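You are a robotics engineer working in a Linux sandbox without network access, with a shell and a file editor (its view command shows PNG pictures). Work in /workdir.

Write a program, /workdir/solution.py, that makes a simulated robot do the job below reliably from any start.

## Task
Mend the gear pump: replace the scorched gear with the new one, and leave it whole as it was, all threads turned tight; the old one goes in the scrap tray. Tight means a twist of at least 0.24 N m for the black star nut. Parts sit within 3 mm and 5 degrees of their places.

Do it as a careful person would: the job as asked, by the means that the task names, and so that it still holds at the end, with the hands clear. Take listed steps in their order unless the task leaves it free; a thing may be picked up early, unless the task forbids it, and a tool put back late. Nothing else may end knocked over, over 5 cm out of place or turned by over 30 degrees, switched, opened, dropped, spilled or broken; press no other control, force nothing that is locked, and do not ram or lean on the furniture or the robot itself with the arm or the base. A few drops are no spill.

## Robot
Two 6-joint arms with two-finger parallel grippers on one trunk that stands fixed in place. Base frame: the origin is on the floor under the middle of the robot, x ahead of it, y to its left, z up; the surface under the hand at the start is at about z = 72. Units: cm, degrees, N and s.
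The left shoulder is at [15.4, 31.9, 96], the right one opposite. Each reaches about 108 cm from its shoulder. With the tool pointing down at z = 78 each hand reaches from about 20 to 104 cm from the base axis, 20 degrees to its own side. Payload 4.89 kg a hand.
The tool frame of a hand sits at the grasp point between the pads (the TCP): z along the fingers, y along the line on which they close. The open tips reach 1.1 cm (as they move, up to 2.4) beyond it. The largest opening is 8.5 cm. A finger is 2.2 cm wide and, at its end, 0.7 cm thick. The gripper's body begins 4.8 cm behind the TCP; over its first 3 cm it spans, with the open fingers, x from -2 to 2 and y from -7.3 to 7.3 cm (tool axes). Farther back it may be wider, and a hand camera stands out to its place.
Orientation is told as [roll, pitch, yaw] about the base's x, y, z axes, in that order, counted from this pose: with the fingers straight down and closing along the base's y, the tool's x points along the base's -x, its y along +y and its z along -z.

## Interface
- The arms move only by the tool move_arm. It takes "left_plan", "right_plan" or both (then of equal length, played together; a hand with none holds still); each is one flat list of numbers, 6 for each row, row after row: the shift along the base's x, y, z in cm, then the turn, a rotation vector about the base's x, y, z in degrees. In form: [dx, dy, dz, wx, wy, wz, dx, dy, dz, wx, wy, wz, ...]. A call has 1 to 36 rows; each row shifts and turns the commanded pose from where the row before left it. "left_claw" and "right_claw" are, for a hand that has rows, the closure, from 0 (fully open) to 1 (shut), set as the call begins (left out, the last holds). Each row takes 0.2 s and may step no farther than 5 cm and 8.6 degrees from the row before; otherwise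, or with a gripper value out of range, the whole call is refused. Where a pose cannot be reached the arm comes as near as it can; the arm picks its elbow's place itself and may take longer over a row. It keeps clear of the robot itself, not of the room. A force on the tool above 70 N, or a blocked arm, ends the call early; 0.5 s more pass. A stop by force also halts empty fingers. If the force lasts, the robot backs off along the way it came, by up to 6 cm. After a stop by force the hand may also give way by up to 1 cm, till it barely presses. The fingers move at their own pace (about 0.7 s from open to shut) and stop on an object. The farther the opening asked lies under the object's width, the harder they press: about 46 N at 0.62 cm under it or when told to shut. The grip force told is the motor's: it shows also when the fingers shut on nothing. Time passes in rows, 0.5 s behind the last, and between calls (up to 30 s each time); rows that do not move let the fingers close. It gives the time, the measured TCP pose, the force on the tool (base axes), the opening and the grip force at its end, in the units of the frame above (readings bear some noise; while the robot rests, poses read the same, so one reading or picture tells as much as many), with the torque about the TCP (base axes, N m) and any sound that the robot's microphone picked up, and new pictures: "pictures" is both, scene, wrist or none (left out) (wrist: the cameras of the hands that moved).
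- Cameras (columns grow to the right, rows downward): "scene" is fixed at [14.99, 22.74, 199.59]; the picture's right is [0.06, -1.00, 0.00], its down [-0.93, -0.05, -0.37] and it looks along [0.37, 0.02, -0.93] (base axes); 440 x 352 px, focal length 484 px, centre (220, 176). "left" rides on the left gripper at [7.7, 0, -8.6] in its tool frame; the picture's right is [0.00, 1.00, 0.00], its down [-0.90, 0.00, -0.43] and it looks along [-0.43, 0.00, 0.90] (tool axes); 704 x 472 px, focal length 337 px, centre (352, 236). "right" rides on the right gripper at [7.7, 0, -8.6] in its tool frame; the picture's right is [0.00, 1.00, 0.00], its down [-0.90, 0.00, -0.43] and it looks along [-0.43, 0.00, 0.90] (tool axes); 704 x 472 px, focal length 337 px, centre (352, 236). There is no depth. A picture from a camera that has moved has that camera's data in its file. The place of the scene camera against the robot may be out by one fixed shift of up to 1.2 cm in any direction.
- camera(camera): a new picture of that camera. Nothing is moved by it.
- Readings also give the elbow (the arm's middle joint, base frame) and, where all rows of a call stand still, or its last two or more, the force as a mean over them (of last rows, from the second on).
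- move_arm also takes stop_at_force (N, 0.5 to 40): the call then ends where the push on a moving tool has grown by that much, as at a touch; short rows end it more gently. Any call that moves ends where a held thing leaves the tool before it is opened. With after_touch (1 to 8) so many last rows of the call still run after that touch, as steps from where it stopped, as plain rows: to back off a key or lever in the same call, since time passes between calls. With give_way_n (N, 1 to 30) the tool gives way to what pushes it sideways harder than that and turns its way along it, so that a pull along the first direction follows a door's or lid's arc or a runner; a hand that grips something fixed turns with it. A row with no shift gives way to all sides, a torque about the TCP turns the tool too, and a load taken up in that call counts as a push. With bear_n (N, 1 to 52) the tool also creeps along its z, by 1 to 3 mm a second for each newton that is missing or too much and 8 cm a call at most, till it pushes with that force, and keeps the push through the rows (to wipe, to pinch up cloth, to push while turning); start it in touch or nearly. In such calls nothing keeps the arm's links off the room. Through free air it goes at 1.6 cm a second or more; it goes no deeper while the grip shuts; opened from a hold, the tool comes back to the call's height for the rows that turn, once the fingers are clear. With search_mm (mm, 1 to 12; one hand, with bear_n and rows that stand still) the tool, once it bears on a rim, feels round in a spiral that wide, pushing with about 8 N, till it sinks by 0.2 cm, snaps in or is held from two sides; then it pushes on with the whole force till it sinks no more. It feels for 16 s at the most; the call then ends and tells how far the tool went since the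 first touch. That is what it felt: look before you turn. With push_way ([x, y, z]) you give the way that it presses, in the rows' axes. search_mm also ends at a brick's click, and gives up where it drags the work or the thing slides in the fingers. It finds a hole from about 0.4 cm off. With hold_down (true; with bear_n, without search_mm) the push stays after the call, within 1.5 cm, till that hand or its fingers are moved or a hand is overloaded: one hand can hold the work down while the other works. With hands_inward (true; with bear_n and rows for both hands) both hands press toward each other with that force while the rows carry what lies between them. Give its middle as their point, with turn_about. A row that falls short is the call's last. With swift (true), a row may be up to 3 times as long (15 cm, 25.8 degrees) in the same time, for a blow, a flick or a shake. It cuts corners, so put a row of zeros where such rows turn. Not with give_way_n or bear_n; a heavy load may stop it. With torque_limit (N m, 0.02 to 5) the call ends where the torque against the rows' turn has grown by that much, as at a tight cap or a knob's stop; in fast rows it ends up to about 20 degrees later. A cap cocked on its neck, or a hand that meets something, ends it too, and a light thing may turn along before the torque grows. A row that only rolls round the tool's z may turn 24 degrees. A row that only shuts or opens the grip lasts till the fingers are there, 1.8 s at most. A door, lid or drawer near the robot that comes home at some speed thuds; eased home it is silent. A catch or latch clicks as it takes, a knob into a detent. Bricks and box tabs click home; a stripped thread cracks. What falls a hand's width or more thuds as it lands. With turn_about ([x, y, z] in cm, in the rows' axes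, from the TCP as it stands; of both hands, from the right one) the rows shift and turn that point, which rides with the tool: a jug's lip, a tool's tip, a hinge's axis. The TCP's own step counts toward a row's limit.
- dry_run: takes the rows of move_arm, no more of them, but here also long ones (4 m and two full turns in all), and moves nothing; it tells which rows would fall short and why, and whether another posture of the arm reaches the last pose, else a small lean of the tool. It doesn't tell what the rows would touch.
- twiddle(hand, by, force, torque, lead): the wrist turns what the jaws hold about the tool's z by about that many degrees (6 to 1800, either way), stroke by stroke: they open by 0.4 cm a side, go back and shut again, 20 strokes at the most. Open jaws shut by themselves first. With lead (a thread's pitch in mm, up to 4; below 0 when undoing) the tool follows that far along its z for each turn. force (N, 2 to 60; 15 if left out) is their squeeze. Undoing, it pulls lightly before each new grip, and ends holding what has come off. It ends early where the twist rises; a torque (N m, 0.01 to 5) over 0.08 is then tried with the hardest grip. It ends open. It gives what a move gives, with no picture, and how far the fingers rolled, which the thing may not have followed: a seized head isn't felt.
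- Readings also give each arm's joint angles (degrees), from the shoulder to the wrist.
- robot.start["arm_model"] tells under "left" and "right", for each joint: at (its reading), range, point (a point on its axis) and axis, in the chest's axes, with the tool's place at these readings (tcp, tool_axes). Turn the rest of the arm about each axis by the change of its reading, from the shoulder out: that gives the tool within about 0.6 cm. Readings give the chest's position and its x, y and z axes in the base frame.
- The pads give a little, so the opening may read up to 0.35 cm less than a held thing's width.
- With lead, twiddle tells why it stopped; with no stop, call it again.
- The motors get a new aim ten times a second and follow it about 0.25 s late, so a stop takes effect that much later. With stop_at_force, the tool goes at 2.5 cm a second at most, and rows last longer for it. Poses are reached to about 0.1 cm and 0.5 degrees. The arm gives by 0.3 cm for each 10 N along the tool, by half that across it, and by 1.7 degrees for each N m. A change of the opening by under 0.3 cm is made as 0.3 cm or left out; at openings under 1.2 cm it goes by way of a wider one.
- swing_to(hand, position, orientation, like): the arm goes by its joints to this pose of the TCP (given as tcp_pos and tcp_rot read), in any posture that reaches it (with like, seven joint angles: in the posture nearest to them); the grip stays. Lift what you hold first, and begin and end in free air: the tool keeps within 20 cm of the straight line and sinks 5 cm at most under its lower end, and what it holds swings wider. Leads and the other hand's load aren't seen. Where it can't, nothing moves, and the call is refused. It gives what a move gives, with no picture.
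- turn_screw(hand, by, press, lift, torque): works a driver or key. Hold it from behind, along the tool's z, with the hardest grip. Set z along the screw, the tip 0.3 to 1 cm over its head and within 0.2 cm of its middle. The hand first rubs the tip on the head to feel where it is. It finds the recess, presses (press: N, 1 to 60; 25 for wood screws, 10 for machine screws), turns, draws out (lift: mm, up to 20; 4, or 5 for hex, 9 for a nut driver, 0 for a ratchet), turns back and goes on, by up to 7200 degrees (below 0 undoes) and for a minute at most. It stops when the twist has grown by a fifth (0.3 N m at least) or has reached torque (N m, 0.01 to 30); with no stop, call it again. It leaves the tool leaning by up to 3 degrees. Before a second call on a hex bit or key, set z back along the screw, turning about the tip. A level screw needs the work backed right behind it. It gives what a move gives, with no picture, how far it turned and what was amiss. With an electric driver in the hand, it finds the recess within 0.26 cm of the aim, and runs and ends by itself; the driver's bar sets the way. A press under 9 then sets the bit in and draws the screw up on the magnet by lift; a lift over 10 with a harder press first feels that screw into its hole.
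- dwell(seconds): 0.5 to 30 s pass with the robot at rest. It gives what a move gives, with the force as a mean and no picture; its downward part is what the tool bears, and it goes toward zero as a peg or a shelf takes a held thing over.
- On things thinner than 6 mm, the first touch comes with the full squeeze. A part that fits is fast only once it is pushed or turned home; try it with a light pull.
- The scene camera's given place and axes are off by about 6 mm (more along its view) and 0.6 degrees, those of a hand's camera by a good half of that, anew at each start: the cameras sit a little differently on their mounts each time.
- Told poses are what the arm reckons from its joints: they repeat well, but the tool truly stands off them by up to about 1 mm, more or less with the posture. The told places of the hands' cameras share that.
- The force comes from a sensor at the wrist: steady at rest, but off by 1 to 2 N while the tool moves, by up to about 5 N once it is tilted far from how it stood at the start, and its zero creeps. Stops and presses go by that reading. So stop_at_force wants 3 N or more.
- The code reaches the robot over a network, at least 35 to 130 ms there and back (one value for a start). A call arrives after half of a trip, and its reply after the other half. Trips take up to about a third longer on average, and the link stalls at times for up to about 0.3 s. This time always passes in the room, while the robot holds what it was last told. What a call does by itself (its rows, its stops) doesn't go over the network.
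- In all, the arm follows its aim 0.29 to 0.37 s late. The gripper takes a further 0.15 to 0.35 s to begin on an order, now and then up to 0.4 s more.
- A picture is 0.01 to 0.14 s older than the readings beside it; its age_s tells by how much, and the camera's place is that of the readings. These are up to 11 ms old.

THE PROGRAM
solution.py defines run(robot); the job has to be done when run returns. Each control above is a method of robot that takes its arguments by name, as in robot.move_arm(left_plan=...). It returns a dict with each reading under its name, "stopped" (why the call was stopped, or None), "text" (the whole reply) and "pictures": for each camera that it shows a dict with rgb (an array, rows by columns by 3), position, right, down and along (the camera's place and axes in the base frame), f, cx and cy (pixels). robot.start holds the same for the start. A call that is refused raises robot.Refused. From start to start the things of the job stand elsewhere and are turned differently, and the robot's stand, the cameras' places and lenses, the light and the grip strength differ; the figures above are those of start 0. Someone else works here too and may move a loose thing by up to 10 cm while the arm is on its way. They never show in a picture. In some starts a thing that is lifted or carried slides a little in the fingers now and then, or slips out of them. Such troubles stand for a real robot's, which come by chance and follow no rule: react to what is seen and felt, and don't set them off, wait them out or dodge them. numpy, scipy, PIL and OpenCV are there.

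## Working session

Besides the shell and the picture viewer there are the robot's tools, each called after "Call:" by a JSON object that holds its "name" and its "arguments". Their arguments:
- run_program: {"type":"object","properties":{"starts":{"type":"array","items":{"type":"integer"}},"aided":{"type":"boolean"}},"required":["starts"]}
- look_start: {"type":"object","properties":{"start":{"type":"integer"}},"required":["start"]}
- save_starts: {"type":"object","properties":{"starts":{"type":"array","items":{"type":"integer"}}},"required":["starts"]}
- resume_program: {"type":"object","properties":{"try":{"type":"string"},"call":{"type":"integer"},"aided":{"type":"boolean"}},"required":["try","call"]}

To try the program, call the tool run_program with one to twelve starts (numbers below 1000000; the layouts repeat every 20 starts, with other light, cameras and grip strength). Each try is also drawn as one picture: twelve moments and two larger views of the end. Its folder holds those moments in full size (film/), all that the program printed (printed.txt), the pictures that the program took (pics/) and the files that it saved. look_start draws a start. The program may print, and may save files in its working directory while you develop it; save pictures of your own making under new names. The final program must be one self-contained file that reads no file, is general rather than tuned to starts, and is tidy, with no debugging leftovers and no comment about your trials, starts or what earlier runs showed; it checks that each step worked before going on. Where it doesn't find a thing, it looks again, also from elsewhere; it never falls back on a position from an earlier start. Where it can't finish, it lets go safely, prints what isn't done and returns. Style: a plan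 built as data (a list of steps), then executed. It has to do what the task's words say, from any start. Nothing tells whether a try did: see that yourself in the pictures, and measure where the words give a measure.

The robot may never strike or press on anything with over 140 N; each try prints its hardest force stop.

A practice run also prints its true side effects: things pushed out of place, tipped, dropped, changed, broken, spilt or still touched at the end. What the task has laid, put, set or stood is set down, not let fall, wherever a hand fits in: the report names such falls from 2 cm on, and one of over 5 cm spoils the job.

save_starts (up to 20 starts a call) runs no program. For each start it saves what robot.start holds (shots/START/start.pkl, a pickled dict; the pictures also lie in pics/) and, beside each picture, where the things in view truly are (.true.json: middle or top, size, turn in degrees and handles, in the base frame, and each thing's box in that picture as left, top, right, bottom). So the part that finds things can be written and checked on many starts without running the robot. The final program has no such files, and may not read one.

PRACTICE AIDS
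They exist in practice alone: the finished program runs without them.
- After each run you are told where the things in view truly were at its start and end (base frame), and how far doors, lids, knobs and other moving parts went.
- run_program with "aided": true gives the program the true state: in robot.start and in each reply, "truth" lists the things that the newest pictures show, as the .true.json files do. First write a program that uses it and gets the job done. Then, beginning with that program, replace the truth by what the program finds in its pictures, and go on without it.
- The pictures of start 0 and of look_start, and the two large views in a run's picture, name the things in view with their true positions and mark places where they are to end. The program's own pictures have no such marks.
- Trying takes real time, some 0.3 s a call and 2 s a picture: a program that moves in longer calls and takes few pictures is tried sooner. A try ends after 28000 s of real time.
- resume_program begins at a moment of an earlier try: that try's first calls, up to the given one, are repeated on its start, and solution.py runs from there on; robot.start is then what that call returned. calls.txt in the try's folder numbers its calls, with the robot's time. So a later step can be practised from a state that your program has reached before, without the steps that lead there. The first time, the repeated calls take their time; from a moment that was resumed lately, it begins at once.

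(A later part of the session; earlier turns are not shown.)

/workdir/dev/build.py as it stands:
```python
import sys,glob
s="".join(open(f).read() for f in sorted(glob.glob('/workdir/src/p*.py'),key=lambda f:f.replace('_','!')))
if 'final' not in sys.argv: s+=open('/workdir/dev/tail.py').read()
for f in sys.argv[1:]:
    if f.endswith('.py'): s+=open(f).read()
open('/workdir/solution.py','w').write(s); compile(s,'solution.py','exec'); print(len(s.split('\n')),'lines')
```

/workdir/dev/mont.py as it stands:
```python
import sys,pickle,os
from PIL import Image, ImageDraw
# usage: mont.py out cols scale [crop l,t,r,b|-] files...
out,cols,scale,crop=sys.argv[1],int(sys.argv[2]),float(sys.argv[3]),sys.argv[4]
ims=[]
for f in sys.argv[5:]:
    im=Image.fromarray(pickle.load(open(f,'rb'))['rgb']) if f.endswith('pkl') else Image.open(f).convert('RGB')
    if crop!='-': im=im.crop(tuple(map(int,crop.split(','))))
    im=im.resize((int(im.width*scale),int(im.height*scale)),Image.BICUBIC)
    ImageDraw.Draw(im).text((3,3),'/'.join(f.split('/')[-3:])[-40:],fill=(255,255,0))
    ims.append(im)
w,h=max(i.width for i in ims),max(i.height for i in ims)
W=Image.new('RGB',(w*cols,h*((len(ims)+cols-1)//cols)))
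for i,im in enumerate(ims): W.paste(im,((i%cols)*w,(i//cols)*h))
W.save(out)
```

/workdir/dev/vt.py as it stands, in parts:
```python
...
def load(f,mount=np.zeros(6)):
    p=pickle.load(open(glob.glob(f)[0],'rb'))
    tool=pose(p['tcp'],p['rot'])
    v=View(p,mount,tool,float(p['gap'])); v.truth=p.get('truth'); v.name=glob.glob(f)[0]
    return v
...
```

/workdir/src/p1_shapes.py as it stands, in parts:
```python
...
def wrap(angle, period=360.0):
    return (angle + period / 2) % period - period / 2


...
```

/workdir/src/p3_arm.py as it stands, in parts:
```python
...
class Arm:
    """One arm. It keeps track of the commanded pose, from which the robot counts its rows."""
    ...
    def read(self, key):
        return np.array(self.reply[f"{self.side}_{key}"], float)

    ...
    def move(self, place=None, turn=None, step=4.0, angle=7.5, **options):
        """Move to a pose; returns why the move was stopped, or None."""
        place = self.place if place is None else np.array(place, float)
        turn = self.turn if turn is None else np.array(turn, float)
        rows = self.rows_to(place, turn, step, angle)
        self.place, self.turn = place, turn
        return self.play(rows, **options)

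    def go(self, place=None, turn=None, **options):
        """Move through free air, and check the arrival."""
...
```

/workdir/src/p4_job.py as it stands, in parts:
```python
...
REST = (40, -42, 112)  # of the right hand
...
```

```bash
cd /workdir && grep -v "^ *#" runs/015_start27/log.txt | grep -v "PIC" | cut -c1-170 | head -75; python - <<'E'
import pickle,numpy as np
from PIL import Image
b,c=pickle.load(open('runs/015_start27/bench.pk','rb')); print(c)
Image.fromarray((b[::-1,::-1]*255).astype('uint8')).resize((642,642)).save('view/b.png')
E
python dev/mont.py view/m1.png 3 0.8 - runs/015_start27/v00{1,7,8,9}.pkl view/b.png
```

```text
 > clear_right_arm()
 > find_pump()
  > spot_by_colour(  WHOLE_PUMP (215, 22, 0.28) 0.80 7)
   = locate( WHOLE_PUMP <[ 33.77 -17.51  72.  ] [0. 0. 0.]> 7) -> (<[ 37.63 -11.31  72.  ] [  0.   0. -90.]>, 0.23) 
   = locate( WHOLE_PUMP <[ 44.43 -17.61  72.  ] [0. 0. 0.]> 7) -> (<[ 46.83 -17.75  72.  ] [ 0.   0.  93.2]>, 0.37) 
   = locate( WHOLE_PUMP <[43.07 19.38 72.  ] [0. 0. 0.]> 7) -> (<[44.7  24.79 72.  ] [  0.   0. -90.]>, 0.76) 
   = locate( WHOLE_PUMP <[ 57.15 -17.11  72.  ] [0. 0. 0.]> 7) -> (<[ 51.4  -19.46  72.  ] [ 0.  0. 89.]>, 0.31) 
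   = locate( WHOLE_PUMP <[ 52.7  -18.17  72.  ] [0. 0. 0.]> 7) -> (<[ 46.84 -17.77  72.  ] [ 0.   0.  93.2]>, 0.37) 
   = locate( WHOLE_PUMP <[ 66.78 -35.15  72.  ] [0. 0. 0.]> 7) -> (<[ 67.03 -35.09  72.  ] [ 0.   0.  89.7]>, 0.16) 
   = locate( WHOLE_PUMP <[41.83 30.57 72.  ] [0. 0. 0.]> 7) -> (<[44.7  24.79 72.  ] [  0.   0. -90.]>, 0.77) 
   = locate( WHOLE_PUMP <[68.61 22.79 72.  ] [0. 0. 0.]> 7) -> (<[67.8  26.83 72.  ] [ 0.  0. 87.]>, 0.44) 
  = spot_by_colour -> (<[44.7  24.79 72.  ] [  0.   0. -90.]>, 0.77) [11.6s]
 > measure_pump()
  = locate( WHOLE_PUMP <[44.7  24.79 72.  ] [  0.   0. -90.]> 2.50 10) -> (<[44.68 25.   72.  ] [  0.    0.  -89.5]>, 0.73) 
 > survey()
  > spot_by_colour(  TRAY (0, 14, 0.40) 2.00 4)
   = locate( TRAY <[55.13 47.4  71.93] [0. 0. 0.]> 4) -> (<[54.07 46.97 71.93] [  0.    0.  -90.2]>, 0.71) 
  = spot_by_colour -> (<[54.07 46.97 71.93] [  0.    0.  -90.2]>, 0.71) 
  > spot_by_colour(  HOLDER (30, 16, 0.16) 1.80 3)
   = locate( HOLDER <[44.17 -1.12 71.93] [0. 0. 0.]> 3) -> (<[41.77 -3.88 71.93] [ 0.   0.  -0.2]>, 0.34) 
   = locate( HOLDER <[54.09 11.58 71.93] [0. 0. 0.]> 3) -> (<[54.58 10.96 71.93] [ 0.   0.  11.9]>, 0.97) 
   = locate( HOLDER <[16.53  8.3  71.93] [0. 0. 0.]> 3) -> (<[19.62  8.38 71.93] [  0.    0.  -32.1]>, 0.38) 
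   = locate( HOLDER <[43.61 24.84 71.93] [0. 0. 0.]> 3) -> (<[46.01 25.59 71.93] [0.  0.  0.1]>, 0.66) 
   = locate( HOLDER <[70.47 45.61 71.93] [0. 0. 0.]> 3) -> (<[69.4  45.91 71.93] [  0.    0.  -19.8]>, 0.56) 
   = locate( HOLDER <[22.59 33.75 71.93] [0. 0. 0.]> 3) -> (<[21.49 32.39 71.93] [ 0.  0. -0.]>, 0.53) 
   = locate( HOLDER <[70.8  23.4  71.93] [0. 0. 0.]> 3) -> (<[69.7  23.41 71.93] [  0.    0.  -22.7]>, 0.69) 
  = spot_by_colour -> (<[54.58 10.96 71.93] [ 0.   0.  11.9]>, 0.97) 
  > spot_by_colour(  TRAY (0, 14, 0.40) 2.00 4)
   = locate( TRAY <[55.06 47.13 71.93] [0. 0. 0.]> 4) -> (<[53.99 46.93 71.93] [  0.   0. -90.]>, 0.62) 
  = spot_by_colour -> (<[53.99 46.93 71.93] [  0.   0. -90.]>, 0.62) 
  > spot_by_colour(  HOLDER (30, 16, 0.16) 1.80 3)
   = locate( HOLDER <[47.47 -2.27 71.93] [0. 0. 0.]> 3) -> (<[45.21 -5.04 71.93] [0. 0. 0.]>, 0.23) 
   = locate( HOLDER <[54.19 11.02 71.93] [0. 0. 0.]> 3) -> (<[54.54 10.91 71.93] [ 0.   0.  11.9]>, 0.98) 
   = locate( HOLDER <[ 15.96 -14.8   71.93] [0. 0. 0.]> 3) -> (<[ 12.93 -12.77  71.93] [0. 0. 0.]>, 0.62) 
   = locate( HOLDER <[43.63 24.8  71.93] [0. 0. 0.]> 3) -> (<[45.86 23.61 71.93] [ 0.   0.  -0.2]>, 0.54) 
   = locate( HOLDER <[22.43 16.36 71.93] [0. 0. 0.]> 3) -> (<[19.87 19.42 71.93] [0.  0.  0.8]>, 0.50) 
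   = locate( HOLDER <[19.72  2.63 71.93] [0. 0. 0.]> 3) -> (<[21.47  1.77 71.93] [0.  0.  0.1]>, 0.53) 
   = locate( HOLDER <[ 53.17 -35.43  71.93] [0. 0. 0.]> 3) -> (<[ 53.22 -36.22  71.93] [0.  0.  0.5]>, 0.79) 
   = locate( HOLDER <[70.7  26.5  71.93] [0. 0. 0.]> 3) -> (<[70.76 26.32 71.93] [  0.    0.  -19.4]>, 0.58) 
  = spot_by_colour -> (<[54.54 10.91 71.93] [ 0.   0.  11.9]>, 0.98) 
  > spot_by_colour(  TRAY (0, 14, 0.40) 2.00 4)
   = locate( TRAY <[53.67 49.49 71.93] [0. 0. 0.]> 4) -> (<[54.85 47.92 71.93] [  0.    0.  -89.9]>, 0.80) 
   = locate( TRAY <[58.57 40.66 71.93] [0. 0. 0.]> 4) -> (<[56.33 44.7  71.93] [ 0.   0.  -0.4]>, 0.60) 
  = spot_by_colour -> (<[54.85 47.92 71.93] [  0.    0.  -89.9]>, 0.80) 
  > spot_by_colour(  HOLDER (30, 16, 0.16) 1.80 3)
   = locate( HOLDER <[15.05 -7.66 71.93] [0. 0. 0.]> 3) -> (<[12.96 -4.85 71.93] [0.  0.  0.1]>, 0.48) 
   = locate( HOLDER <[42.82 -1.73 71.93] [0. 0. 0.]> 3) -> (<[45.61 -4.48 71.93] [ 0.   0.  -0.1]>, 0.24) 
   = locate( HOLDER <[54.41 12.34 71.93] [0. 0. 0.]> 3) -> (<[54.56 10.95 71.93] [ 0.   0.  11.9]>, 0.97) 
   = locate( HOLDER <[69.48 25.16 71.93] [0. 0. 0.]> 3) -> (<[69.54 25.18 71.93] [  0.    0.  -17.9]>, 0.60) 
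   = locate( HOLDER <[68.98 44.63 71.93] [0. 0. 0.]> 3) -> (<[66.62 45.23 71.93] [  0.    0.  -26.8]>, 0.60) 
   = locate( HOLDER <[41.62 21.71 71.93] [0. 0. 0.]> 3) -> (<[43.21 20.92 71.93] [ 0.   0.  -0.8]>, 0.55) 
   = locate( HOLDER <[41.6  27.31 71.93] [0. 0. 0.]> 3) -> (<[44.33 28.48 71.93] [0.  0.  0.3]>, 0.49) 
  = spot_by_colour -> (<[54.56 10.95 71.93] [ 0.   0.  11.9]>, 0.97) 
 > take_off( first nut)
  > free_spot( first nut)
  = free_spot -> <[44.45  9.02 71.93] [0. 0. 0.]> 
  > pick( first nut)
   > find( first nut)
    = locate( NUT <[44.44 29.72 81.13] [  0.    0.  -89.9]> 2.00 180) -> (<[44.44 29.73 81.13] [   0.     0.  -102.8]>, 0.90) 
   = locate( NUT <[44.44 29.73 81.13] [   0.     0.  -102.8]> 0.60 8) -> (<[44.42 29.73 81.13] [   0.     0.  -102.6]>, 0.87) 
  > unscrew( first nut)
   > regrip( first nut 0.00 -158.00)
   > regrip( first nut 0.11 -158.00)
   > nut_rise( first nut)
    = locate( NUT <[44.44 29.72 81.53] [  0.    0.  -89.9]> 1.00) -> (<[44.66 29.62 81.53] [  0.    0.  -80.4]>, 0.66) 
   = nut_rise -> 0.10 
   > regrip( first nut 0.10 -158.00)
   > regrip( first nut 0.21 -158.00)
   > nut_rise( first nut)
    = locate( NUT <[44.44 29.72 81.53] [  0.    0.  -89.9]> 1.00) -> (<[44.44 29.68 81.53] [   0.     0.  -109.1]>, 0.76) 
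   = nut_rise -> 0.38 
   > regrip( first nut 0.38 -158.00)
   > regrip( first nut 0.49 -158.00)
   > caught()
   = caught -> True 
[  4.45324592 -14.97626242]
```

View /workdir/view/m1.png

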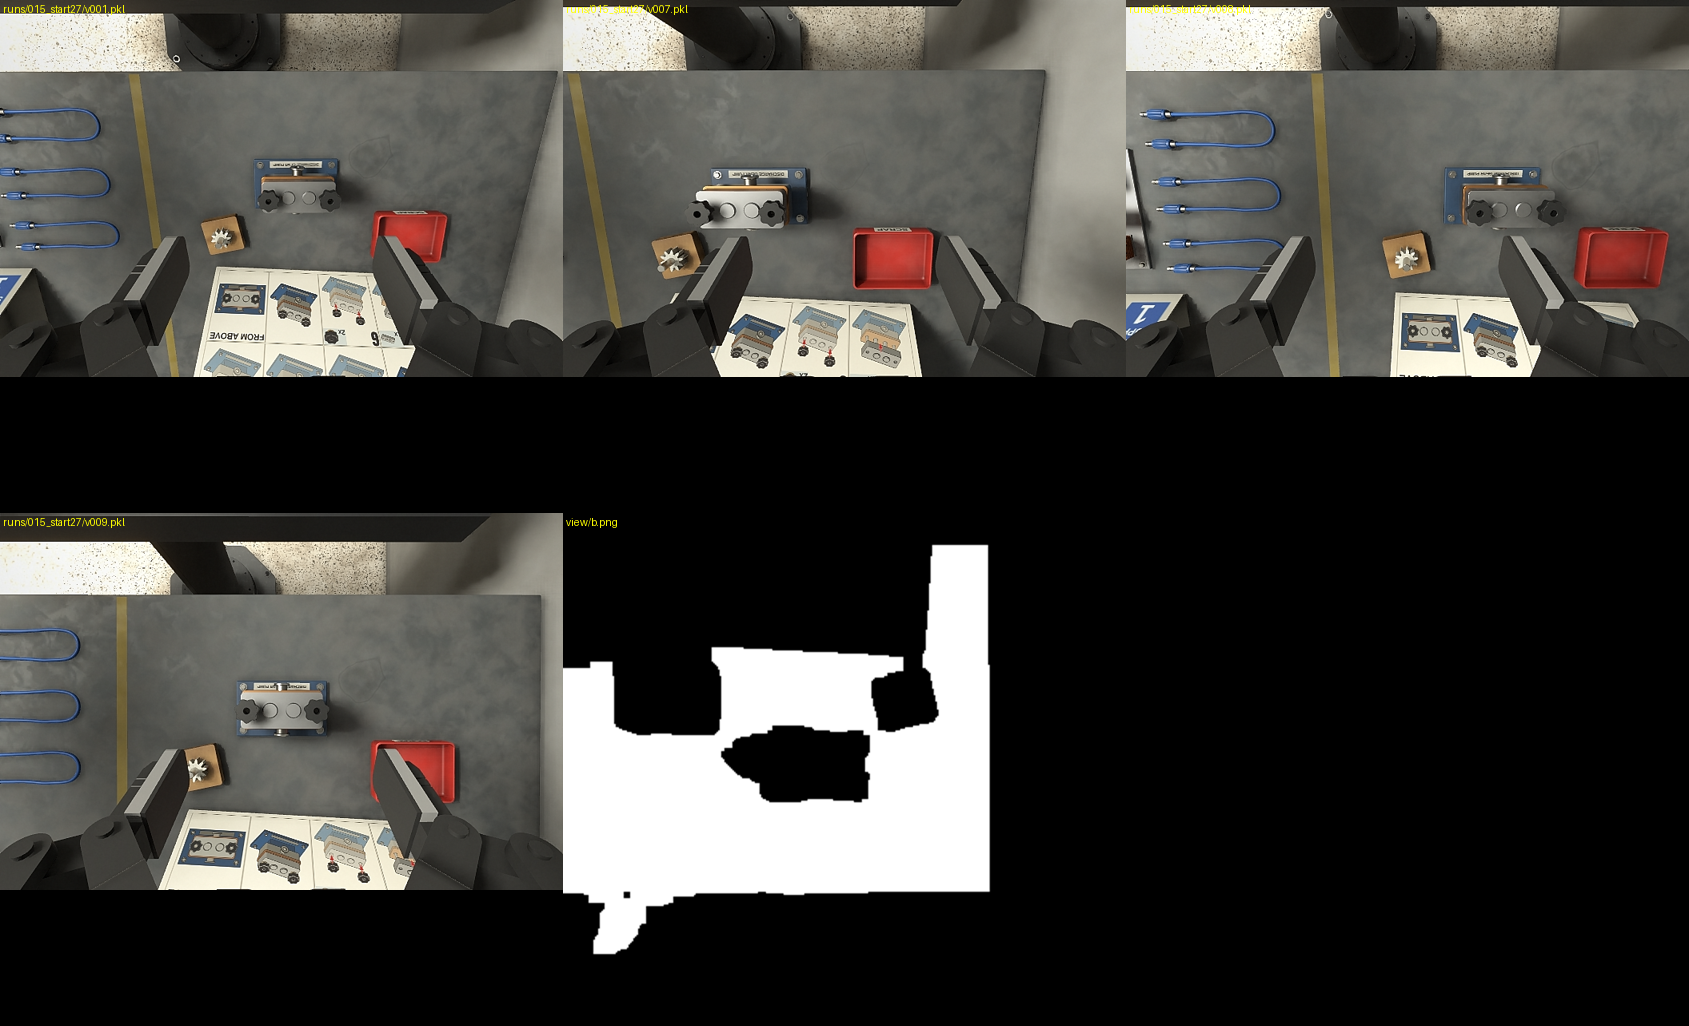

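```bash
cd /workdir && L=runs/015_start27/log.txt; a=$(grep -n "> unscrew( first" $L | cut -d: -f1); b=$(grep -n "> take_off( second" $L | cut -d: -f1); sed -n "$((a-14)),$((a+14))p" $L | cut -c1-210; echo ...; sed -n "$((b-52)),${b}p" $L | cut -c1-210; grep -A30 "> take_off( cover" $L | grep -v "^ *#" | cut -c1-200;  grep -A22 "> set_down" $L | tail -22 | cut -c1-220
```

```text
    #26 t54 left_c=0.46 p[44.46 29.69 90.3 ] r[ 0.1  0.2 -0.3] F[ 0.4 -0.5  0.4] Tz0.0 g4.63/0.1 
    #27 t55 left_c=0.46 p[44.46 29.68 90.31] r[ 0.2  0.2 -0.3] F[ 0.5 -0.2  0.4] Tz-0.01 g4.63/0.0 
    PIC v010 #28
    = locate( NUT <[44.44 29.72 81.13] [  0.    0.  -89.9]> 2.00 180) -> (<[44.44 29.73 81.13] [   0.     0.  -102.8]>, 0.90) 
   #29 t56  p[44.44 29.67 87.56] r[ 0.2  0.2 -0.3] F[0.5 0.6 0.4] Tz-0.01 g4.63/0.0 
   #30 t57  p[44.42 29.67 87.27] r[ 0.2  0.3 -0.3] F[ 0.7 -1.   0.7] Tz0.0 g4.63/0.1 
   #31 t58  p[44.41 29.7  87.47] r[ 0.1 -0.3  0.2] F[ 0.4 -0.3  0. ] Tz-0.03 g4.63/0.0 
   #32 t59  p[44.45 29.67 87.16] r[ 0.1 -0.3  0.2] F[ 0.8 -0.3 -0.2] Tz-0.01 g4.63/0.1 
   #33 t60  p[44.43 29.78 87.57] r[-0.4 -0.2  0.2] F[ 0.  -0.2  0.7] Tz-0.03 g4.63/0.0 
   #34 t61  p[44.42 29.8  87.27] r[-0.4 -0.2  0.2] F[ 0.3 -0.5  0.5] Tz-0.01 g4.63/0.1 
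   #35 t64 stop_a=6 p[44.41 29.79 84.15] r[-0.4 -0.1  0.2] F[ 0.3 -0.9  0.4] Tz0.01 g4.63/0.0 
   PIC v011 #36
   = locate( NUT <[44.44 29.73 81.13] [   0.     0.  -102.8]> 0.60 8) -> (<[44.42 29.73 81.13] [   0.     0.  -102.6]>, 0.87) 
   #37 t66 left_c=1.00 p[44.42 29.73 84.19] r[-0.5 -0.2  0.2] F[ 0.  -2.6  1.4] Tz0.15 g3.29/35.4 HELD [ 0.07 -0.01 -1.89] yaw -90.0 tilt 0
  > unscrew( first nut)
   > regrip( first nut 0.00 -158.00)
    #38 t67 left_c=0.46 p[44.42 29.78 84.17] r[-0.5 -0.2  0.2] F[ 0.5 -0.8 -0.1] Tz-0.01 g4.6/0.0 HELD [ 0.07 -0.06 -1.87] yaw -90.0 tilt 0
    #39 t69  p[44.46 29.73 84.18] r[  -0.3   -0.2 -158.2] F[ 0.2 -0.8 -0.5] Tz-0.01 g4.6/0.0 HELD [-0.03  0.05 -1.88] yaw -90.0 tilt 0
    #40 t70  p[44.44 29.76 84.49] r[   0.     0.3 -158.2] F[ 0.4 -0.7  0.1] Tz-0.02 g4.6/0.0 HELD [-0.02  0.08 -2.19] yaw -90.0 tilt 0
    #41 t71  p[44.44 29.75 84.18] r[  -0.1    0.2 -158.2] F[ 0.4 -0.2  0.3] Tz-0.01 g4.56/0.1 HELD [-0.03  0.07 -1.88] yaw -90.0 tilt 0
    #42 t72  p[44.4  29.64 84.51] r[   0.     0.3 -158.2] F[ 1.1 -0.7 -0.6] Tz-0.01 g4.6/0.1 HELD [-0.1  -0.02 -2.21] yaw -90.0 tilt 0
    #43 t73  p[44.44 29.63 84.27] r[   0.     0.2 -158.2] F[ 0.5 -0.6 -0.2] Tz-0.02 g4.56/0.0 HELD [-0.07 -0.04 -1.97] yaw -90.0 tilt 0
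    #44 t74  p[44.45 29.79 84.49] r[   0.4    0.  -157.6] F[ 0.7 -0.7 -0.6] Tz-0.03 g4.6/0.0 HELD [-0.01  0.09 -2.19] yaw -90.0 tilt 0
    #45 t75  p[44.45 29.76 84.19] r[   0.4   -0.1 -157.6] F[-0.4 -0.8 -0.3] Tz0.01 g4.56/0.0 HELD [-0.03  0.06 -1.89] yaw -90.0 tilt 0
    #46 t77 left_c=1.00 p[44.48 29.71 84.2 ] r[   0.2   -0.4 -157.6] F[ 2.7 -3.2  0.4] Tz-0.12 g3.29/35.4 HELD [-0.03  0.01 -1.9 ] yaw -90.0 tilt 0
   #47 t80  p[44.48 29.73 84.31] r[  0.1  -0.4 161.8] F[ 1.9 -0.7 -3.2] Tz-0.04 g3.29/35.3 HELD [-0.04  0.02 -1.91] yaw -130.0 tilt 0
   > regrip( first nut 0.11 -158.00)
    #48 t82 left_c=0.46 p[44.48 29.72 84.31] r[  0.1  -0.4 161.9] F[ 0.9 -0.5  0.2] Tz-0.01 g4.56/0.2 HELD [-0.04  0.01 -1.91] yaw -130.0 tilt 0
    #49 t85  p[44.49 29.78 84.38] r[   0.2   -0.4 -158.1] F[ 0.  -0.2  0.5] Tz0.0 g4.56/0.0 HELD [ 0.01  0.07 -1.98] yaw -130.0 tilt 0
...
    #88 t146 left_c=0.46 p[44.47 29.73 84.84] r[  0.3  -0.1 162.3] F[ 0.7 -0.8  0. ] Tz-0.02 g4.56/0.1 HELD [-0.04  0.01 -2.04] yaw 70.0 tilt 0
    #89 t150  p[44.49 29.77 84.79] r[   0.    -0.1 -157.7] F[ 0.5 -0.6 -0.4] Tz-0.02 g4.56/0.1 HELD [ 0.01  0.07 -1.99] yaw 70.0 tilt 0
    #90 t151  p[44.48 29.76 85.1 ] r[   0.1   -0.1 -157.6] F[ 1.1 -0.2 -0.2] Tz-0.04 g4.56/0.1 HELD [ 0.    0.06 -2.3 ] yaw 70.0 tilt 0
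    #91 t152  p[44.48 29.76 84.79] r[   0.1   -0.1 -157.5] F[ 0.3 -0.6 -0.4] Tz0.0 g4.56/0.0 HELD [ 0.    0.06 -1.99] yaw 70.0 tilt 0
    #92 t152  p[44.38 29.79 84.99] r[   0.1   -0.1 -158.1] F[ 0.4 -0.6 -0.3] Tz-0.03 g4.56/0.1 HELD [-0.08  0.12 -2.19] yaw 70.0 tilt 0
    #93 t153  p[44.38 29.78 84.7 ] r[   0.    -0.1 -158.1] F[ 0.4 -0.5  0.5] Tz-0.02 g4.56/0.1 HELD [-0.08  0.12 -1.9 ] yaw 70.0 tilt 0
    #94 t154  p[44.49 29.62 85.03] r[   0.1   -0.1 -158.1] F[ 0.5 -0.4  0.1] Tz-0.03 g4.56/0.1 HELD [-0.04 -0.07 -2.23] yaw 70.0 tilt 0
    #95 t155  p[44.48 29.64 84.71] r[   0.    -0.1 -158.1] F[ 0.  -1.   0.2] Tz-0.03 g4.56/0.1 HELD [-0.04 -0.05 -1.91] yaw 70.0 tilt 0
    #96 t157 left_c=1.00 p[44.47 29.69 84.72] r[  -0.4    0.1 -158.1] F[0.  1.6 0.7] Tz-0.01 g3.24/35.4 HELD [-0.03  0.02 -1.92] yaw 70.0 tilt 0
   #97 t160  p[44.46 29.72 84.83] r[ -0.2   0.1 162.2] F[ 0.5 -0.5  0.6] Tz-0.05 g3.24/35.7 HELD [-0.04  0.01 -1.93] yaw 30.0 tilt 0
   > caught()
    #98 t161  p[44.46 29.72 84.83] r[ -0.2   0.1 162.1] F[ 1.1 -1.2 -8.7] Tz-0.03 g3.24/35.6 HELD [-0.04  0.01 -1.93] yaw 30.0 tilt 0
    #99 t162  p[44.47 29.72 84.83] r[ -0.2   0.1 162.1] F[-0.2 -0.8 -3.2] Tz-0.04 g3.24/35.6 HELD [-0.03  0.02 -1.93] yaw 30.0 tilt 0
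   = caught -> True 
   > nut_rise( first nut)
    #100 t164 left_c=0.46 p[44.47 29.72 84.84] r[ -0.2   0.1 162.1] F[ 0.1 -1.   0.3] Tz-0.03 g4.63/0.1 HELD [-0.03  0.02 -1.94] yaw 30.0 tilt 0
    PIC v014 #101
    = locate( NUT <[44.44 29.72 81.53] [  0.    0.  -89.9]> 1.00) -> (<[44.25 29.76 81.53] [  0.    0.  -84.2]>, 0.63) 
   = nut_rise -> 0.64 
   > regrip( first nut 0.64 -158.00)
    #102 t165 left_c=0.46 p[44.47 29.72 84.83] r[ -0.2   0.1 162.1] F[ 0.2 -1.   0.3] Tz-0.02 g4.63/0.0 HELD [-0.03  0.02 -1.93] yaw 30.0 tilt 0
    #103 t168  p[44.49 29.7  84.86] r[  -0.2    0.  -157.9] F[-0.2 -0.9  0. ] Tz-0.02 g4.63/0.0 HELD [-0.01  0.01 -1.96] yaw 30.0 tilt 0
    #104 t169  p[44.43 29.78 85.22] r[  -0.1    0.  -157.8] F[ 0.5 -0.4 -0.7] Tz-0.04 g4.63/0.0 HELD [-0.03  0.1  -2.32] yaw 30.0 tilt 0
    #105 t170  p[44.46 29.8  84.97] r[  -0.2    0.  -157.8] F[ 0.1 -1.3  0.6] Tz0.0 g4.63/0.1 HELD [ 0.    0.11 -2.07] yaw 30.0 tilt 0
    #106 t171  p[44.4  29.68 85.17] r[   0.1    0.4 -158.2] F[ 0.2 -0.5 -0.2] Tz-0.04 g4.63/0.2 HELD [-0.08  0.01 -2.27] yaw 30.0 tilt 0
    #107 t172  p[44.41 29.7  84.85] r[   0.     0.3 -158.2] F[ 0.9 -0.5  0.5] Tz-0.01 g4.63/0.1 HELD [-0.07  0.03 -1.95] yaw 30.0 tilt 0
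    #108 t173  p[44.4  29.67 85.16] r[   0.     0.3 -158.2] F[0.7 0.3 0.2] Tz-0.01 g4.63/0.0 HELD [-0.09  0.01 -2.26] yaw 30.0 tilt 0
    #109 t174  p[44.36 29.67 84.85] r[   0.     0.3 -158.2] F[ 0.6 -0.8  0.2] Tz0.0 g4.63/0.1 HELD [-0.13  0.02 -1.95] yaw 30.0 tilt 0
    #110 t176 left_c=1.00 p[44.36 29.67 84.86] r[   0.     0.3 -158. ] F[ 0.7 -0.6  0.2] Tz-0.02 g3.29/36.1 HELD [-0.13  0.02 -1.96] yaw 30.0 tilt 0
   #111 t180  p[44.42 29.7  84.99] r[  0.1   0.  162.3] F[ 0.3 -0.7 -0.6] Tz-0.01 g3.24/35.9 HELD [-0.08 -0.03 -1.89] yaw -14.0 tilt 0
   > caught()
    #112 t181  p[44.44 29.71 85.31] r[  0.1   0.  162.2] F[-0.1 -0.4 -0.7] Tz-0.04 g3.24/35.6 HELD [-0.06 -0.01 -1.91] yaw -14.0 tilt 0
   = caught -> False 
   #113 t182  p[44.4  29.72 86.52] r[  0.1   0.  162.2] F[ 0.2 -0.2 -0.5] Tz-0.01 g3.24/35.3 HELD [-0.1  -0.01 -1.92] yaw -14.0 tilt 0
   #114 t185  p[44.39 29.71 86.47] r[-0.1  0.   0.6] F[-0.3 -0.7 -1. ] Tz-0.03 g3.24/35.9 HELD [-0.09 -0.01 -1.87] yaw -176.0 tilt 0
  > lift()
  > set_down( <[44.45  9.02 71.93] [0. 0. 0.]>)
   #115 t186  p[44.43 29.68 87.28] r[-0.1  0.   0.2] F[ 0.6 -0.5 -0.8] Tz-0.04 g3.24/35.4 HELD [-0.03  0.02 -1.88] yaw -177.0 tilt 0
   #116 t188  p[44.48  9.02 87.25] r[ 0.2 -0.4  0.2] F[ 0.5 -0.7 -0.4] Tz-0.01 g3.24/36.1 HELD [-0.09 -0.03 -1.85] yaw -177.0 tilt 1
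   #117 t190  p[44.52  9.02 79.08] r[ 0.2 -0.4  0.2] F[-0.2 -0.7  0.1] Tz0.0 g3.24/35.9 HELD [-0.03 -0.03 -1.88] yaw -177.0 tilt 1
   > check_grip()
    PIC v015 #118
     = locate( NUT <[44.54  9.03 76.06] [ 0.2 -0.4  0.2]> 0.15) -> (<[44.35  9.05 76.06] [ 0.1 -0.4 16.3]>, 0.77) 
    = locate_in_hand( NUT <[ 0.    0.   -3.02] [0. 0. 0.]>) -> (<[-0.19  0.02 -3.02] [ 0.   0.  15.9]>, 0.77) 
   #119 t191  p[44.72  8.99 79.03] r[ 0.2 -0.4  0.2] F[ 0.3 -0.4  0.1] Tz-0.01 g3.24/36.1 HELD [-0.03  0.   -1.93] yaw -177.0 tilt 1
   #120 t193 stop_a=5 p[44.72  8.97 75.77] r[ 0.2 -0.4  0.2] F[ 0.4 -0.3  0.5] Tz-0.01 g3.24/35.6 HELD [-0.03  0.02 -1.87] yaw -177.0 tilt 1
   #121 t196 stop_a=4 p[44.74  8.97 74.97] r[ 0.2 -0.4  0.2] F[ 1.1 -0.9  0.5] Tz0.0 g3.24/35.7 HELD [-0.05  0.02 -1.87] yaw -177.0 tilt 0 stopped in row 9 (left hand): the force on the tool changed by as much 
   > release()
    #122 t197 left_c=0.46 p[44.74  8.97 74.97] r[ 0.2 -0.4  0.2] F[ 0.9 -0.7  0.5] Tz-0.01 g4.63/0.0 
    #123 t199  p[44.67  9.   80.97] r[ 0.2 -0.4  0.2] F[0.3 0.  0. ] Tz-0.03 g4.63/0.1 
   PIC v016 #124
   = locate( NUT <[44.45  9.02 71.93] [0. 0. 0.]> 1.50 180) -> (<[44.6   8.98 71.93] [ 0.   0.  16.7]>, 0.89) 
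 > take_off( second nut)
 > take_off( cover)
  > free_spot( cover)
  = free_spot -> <[36.45 43.02 71.93] [  0.    0.  -89.9]> 
  > pick( cover)
   > find( cover)
    PIC v024 #228
    = locate( COVER <[44.45 25.02 78.93] [  0.    0.  -89.9]> 2.00 15) -> (<[44.47 25.   78.93] [  0.    0.  -89.8]>, 0.87) 
   PIC v025 #236
   = locate( COVER <[44.47 25.   78.93] [  0.    0.  -89.8]> 0.60 4) -> (<[44.48 25.03 78.93] [  0.    0.  -89.9]>, 0.81) 
  > lift()
  > set_down( <[36.45 43.02 71.93] [  0.    0.  -89.9]>)
   > check_grip()
    PIC v026 #242
    = locate_in_hand( COVER <[-0.01  0.   -2.57] [0. 0. 0.]>) -> (<[ 0.03 -0.01 -2.58] [-0.1 -0.5 -0. ]>, 0.83) 
    #226 t345 left_c=0.13 p[44.48 25.13 87.54] r[ -0.2  -0.2 -89.8] F[-0.4 -0.5  0. ] Tz-0.02 g7.44/0.1 
--
  > set_down( <[36.45 43.02 71.93] [  0.    0.  -89.9]>)
   #239 t361  p[44.43 25.02 86.71] r[  0.4   0.3 -89.7] F[ 0.4  0.1 -4.1] Tz-0.03 g5.21/36.2 HELD [ 0.03  0.06 -1.21] yaw -90.0 tilt 0
   #240 t363  p[36.48 42.97 86.7 ] r[ -0.2  -0.2 -89.8] F[ 0.8 -0.2 -3.7] Tz-0.01 g5.21/35.8 HELD [-0.03  0.02 -1.2 ] yaw -90.0 tilt 1
   #241 t365  p[36.45 43.06 78.44] r[ -0.2  -0.2 -89.8] F[-0.1 -0.8 -3.4] Tz-0.03 g5.21/36.0 HELD [-0.04  0.05 -1.14] yaw -90.0 tilt 1
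   > check_grip()
    PIC v026 #242
    = locate_in_hand( COVER <[-0.01  0.   -2.57] [0. 0. 0.]>) -> (<[ 0.03 -0.01 -2.58] [-0.1 -0.5 -0. ]>, 0.83) 
   #243 t366  p[36.44 43.07 78.46] r[ -0.1   0.3 -89.8] F[ 0.  -0.7 -3.6] Tz-0.01 g5.21/35.8 HELD [-0.02  0.06 -1.16] yaw -90.0 tilt 1
   #244 t368 stop_a=5 p[36.52 43.08 75.18] r[ -0.1   0.3 -89.8] F[ 0.5 -0.4 -2.6] Tz-0.01 g5.21/35.4 HELD [-0.01 -0.02 -1.18] yaw -90.0 tilt 1
   #245 t370 stop_a=4 p[36.49 43.01 74.49] r[ -0.1   0.3 -89.8] F[ 0.  -0.2 -3.4] Tz0.0 g5.21/35.8 HELD [ 0.02  0.01 -1.19] yaw -90.0 tilt 0 stopped in row 7 (left hand): the force on the tool changed by as much as was a
   > release()
    #246 t372 left_c=0.13 p[36.49 43.   74.5 ] r[ -0.1   0.3 -89.8] F[ 0.1 -0.2  0.3] Tz0.01 g7.48/0.1 
    #247 t374  p[36.48 43.01 80.46] r[ -0.1   0.3 -89.8] F[ 0.2 -0.1 -0.2] Tz-0.02 g7.48/0.0 
   PIC v027 #248
   = locate( COVER <[36.45 43.02 71.93] [  0.    0.  -89.9]> 1.50 10) -> (<[36.49 43.   71.93] [  0.   0. -90.]>, 0.92) 
 > take_off( wear plate)
  > free_spot( wear plate)
  !! free_spot Trouble('there is no room to put the wear plate down')
 !! take_off Trouble('there is no room to put the wear plate down')
 END mount [ 0.01 -0.13 -0.16  0.1   0.14 -0.08] pump <[44.45 25.02 71.93] [  0.    0.  -89.9]>
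```

```bash
cd /workdir && cat > dev/e1.py <<'E'

def run(robot):
    a=Arm(robot,"left"); Arm(robot,"right").go(REST,(0,0,0)); a.go((45,25,95),(0,0,-90)); f=open("e.txt","w"); rng=np.random.default_rng(1)
    def rep(tag): print(tag,a.read("tcp_pos")-a.place,wrap(a.read("tcp_rot")-a.turn),file=f)
    rep("start")
    for i in range(6): a.move(a.place+(0,0,.3*(-1)**i)); rep("z.3")
    for i in range(3): a.move(); rep("zero")
    for i in range(6): a.move(a.place+(*rng.uniform(-.08,.08,2),.3*(-1)**i)); rep("z.3+lat")
    for i in range(6): a.move(a.place+(0,0,.3*(-1)**i),a.turn+rng.uniform(-.3,.3,3)); rep("z.3+rot")
    for i in range(6): a.move(a.place+(0,0,.15*(-1)**i)); rep("z.15")
    for i in range(6): a.move(a.place+(0,0,3*(-1)**i),step=.2); rep("z3 slow")
    for i in range(6): a.move(a.place+(0,0,3*(-1)**i)); rep("z3")
    for i in range(6): a.move(a.place+(.5*(-1)**i,.5*(-1)**i,0)); rep("lat.7")
    for i in range(6): a.move(None,a.turn+np.array((1,1,1))*(-1)**i); rep("rot1.7")
    for i in range(6): a.move(a.place+(0,0,.3*(-1)**i),a.turn+np.array((0,0,1.5))*(-1)**i); rep("z.3 yaw1.5")
E
python dev/build.py dev/e1.py
```

```text
1033 lines
```

Call:
{"name": "run_program", "arguments": {"starts": [27], "aided": true}}

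```text
start 27: the program ran to its end; ended at 77 s after 59 calls; force stops 0; side effects: none; picture: runs/016_start27/film.png
truly, at the start (base frame, cm): new gear middle [54.6, 10.9, 75.5], turned -78.0 degrees; bronze wear plate middle [44.5, 25.0, 78.6], turned -90.0 degrees; gear pump cover middle [44.5, 25.0, 80.3], turned -90.0 degrees; black star nut middle [44.5, 29.7, 82.3], turned -90.0 degrees; black star nut middle [44.5, 20.3, 82.3], turned -90.0 degrees; scrap top [55.0, 47.0, 72.4], turned -90.0 degrees; scrap tray middle [55.0, 47.0, 73.5], turned -90.0 degrees; wooden gear holder middle [54.6, 10.9, 72.9], turned -78.0 degrees; gear pump leaflet middle [72.9, 29.3, 85.3], turned -93.0 degrees; thin blue hose middle [44.2, -17.7, 72.4]; thin blue hose middle [54.9, -17.7, 72.4]
truly, at the end (base frame, cm): new gear middle [54.6, 10.9, 75.5], turned -78.0 degrees; bronze wear plate middle [44.5, 25.0, 78.6], turned -90.0 degrees; gear pump cover middle [44.5, 25.0, 80.3], turned -90.0 degrees; black star nut middle [44.5, 29.7, 82.3], turned -90.0 degrees; scrap top [55.0, 47.0, 72.4], turned -90.0 degrees; wooden gear holder middle [54.6, 10.9, 72.9], turned -78.0 degrees; gear pump leaflet middle [72.9, 29.3, 85.3], turned -93.0 degrees; scrap tray middle [55.0, 47.0, 73.5], turned -90.0 degrees; blue hose coupler middle [41.9, -28.2, 72.8], turned -127.0 degrees; blue hose coupler middle [35.8, -28.2, 72.8], turned -146.0 degrees; blue hose coupler middle [46.5, -28.2, 72.8], turned -146.0 degrees; blue hose coupler middle [31.2, -28.2, 72.8], turned -127.0 degrees; blue hose coupler middle [52.6, -28.2, 72.8], turned -127.0 degrees; blue hose coupler middle [57.2, -28.2, 72.8], turned -146.0 degrees
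```

```bash
cd /workdir && cat runs/016_start27/e.txt | paste - - 
```

```text
start [-0.03  0.01  0.04] [-0.1 -0.1  0.3]	z.3 [0.   0.01 0.07] [-0.1 -0.1 -0.2]
z.3 [-0.02  0.01  0.06] [-0.1 -0.1 -0.2]	z.3 [-0.02  0.    0.07] [-0.1 -0.1 -0.2]
z.3 [0.   0.   0.06] [-0.1 -0.1 -0.2]	z.3 [-0.02  0.02  0.07] [-0.1 -0.1 -0.2]
z.3 [-0.03  0.    0.08] [-0.1 -0.1 -0.2]	zero [-0.03  0.    0.08] [-0.1 -0.1 -0.2]
zero [-0.03  0.    0.08] [-0.1 -0.1 -0.2]	zero [-0.03  0.    0.08] [-0.1 -0.1 -0.2]
z.3+lat [-0.01  0.03  0.06] [-0.1 -0.1 -0.2]	z.3+lat [0.07 0.06 0.05] [-0.1 -0.1 -0.2]
z.3+lat [-0.    0.01  0.06] [-0.1 -0.1 -0.2]	z.3+lat [0.05 0.01 0.06] [-0.1 -0.1 -0.2]
z.3+lat [ 0.01 -0.03  0.07] [-0.1 -0.1 -0.2]	z.3+lat [-0.04 -0.05  0.04] [-0.1 -0.1 -0.2]
z.3+rot [0.01 0.08 0.06] [ 0.   -0.27 -0.08]	z.3+rot [0.   0.07 0.02] [ 0.03 -0.05 -0.02]
z.3+rot [0.   0.07 0.05] [ 0.21  0.09 -0.17]	z.3+rot [0.01 0.06 0.02] [-0.16  0.2   0.04]
z.3+rot [0.   0.07 0.04] [ 0.06 -0.04  0.01]	z.3+rot [-0.01  0.05  0.04] [ 0.2   0.17 -0.27]
z.15 [-0.02  0.08  0.05] [ 0.2   0.17 -0.27]	z.15 [-0.01  0.06 -0.01] [ 0.2   0.17 -0.27]
z.15 [-0.01  0.04  0.07] [ 0.2   0.17 -0.27]	z.15 [-0.02  0.06  0.  ] [ 0.2   0.17 -0.27]
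z.15 [0.   0.05 0.05] [ 0.2   0.17 -0.27]	z.15 [-0.01  0.06  0.01] [ 0.2   0.17 -0.27]
z3 slow [-0.02  0.05  0.07] [ 0.2   0.17 -0.27]	z3 slow [-0.01  0.06  0.06] [ 0.2   0.17 -0.27]
z3 slow [-0.02  0.06  0.02] [ 0.2   0.17 -0.27]	z3 slow [0.   0.06 0.06] [ 0.2   0.17 -0.27]
z3 slow [0.   0.06 0.  ] [ 0.2   0.17 -0.27]	z3 slow [0.   0.07 0.05] [ 0.2   0.17 -0.27]
z3 [0.05 0.06 0.01] [ 0.2   0.17 -0.27]	z3 [ 0.02 -0.03  0.03] [ 0.2   0.17 -0.27]
z3 [0.03 0.   0.01] [ 0.2   0.17 -0.27]	z3 [0.02 0.02 0.02] [ 0.2   0.17 -0.27]
z3 [-0.03  0.01  0.09] [ 0.2   0.17 -0.27]	z3 [0.01 0.   0.02] [ 0.2   0.17 -0.27]
lat.7 [0.03 0.02 0.04] [ 0.2   0.17 -0.27]	lat.7 [0.04 0.   0.03] [ 0.2   0.17 -0.27]
lat.7 [0.02 0.04 0.06] [ 0.2   0.17 -0.27]	lat.7 [0.   0.   0.03] [ 0.2   0.17 -0.27]
lat.7 [-0.01 -0.01  0.04] [ 0.2   0.17 -0.27]	lat.7 [ 0.02 -0.02  0.03] [ 0.2   0.17 -0.27]
rot1.7 [ 0.01 -0.04  0.04] [-0.1   0.07 -0.17]	rot1.7 [ 0.01 -0.03  0.03] [ 0.2   0.17 -0.17]
rot1.7 [ 0.01 -0.04  0.04] [-0.1   0.07 -0.17]	rot1.7 [ 0.01 -0.03  0.03] [ 0.2   0.17 -0.17]
rot1.7 [ 0.01 -0.04  0.04] [-0.1   0.07 -0.17]	rot1.7 [ 0.01 -0.03  0.03] [ 0.2   0.17 -0.17]
z.3 yaw1.5 [ 0.   -0.04  0.05] [ 0.2   0.17 -0.17]	z.3 yaw1.5 [ 0.01 -0.03  0.04] [ 0.2   0.17 -0.17]
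z.3 yaw1.5 [ 0.   -0.01  0.04] [ 0.2   0.17 -0.17]	z.3 yaw1.5 [ 0.01 -0.04  0.06] [0.1  0.17 0.03]
z.3 yaw1.5 [ 0.   -0.01  0.08] [ 0.1   0.17 -0.07]	z.3 yaw1.5 [0.01 0.   0.04] [ 0.1   0.17 -0.07]
```

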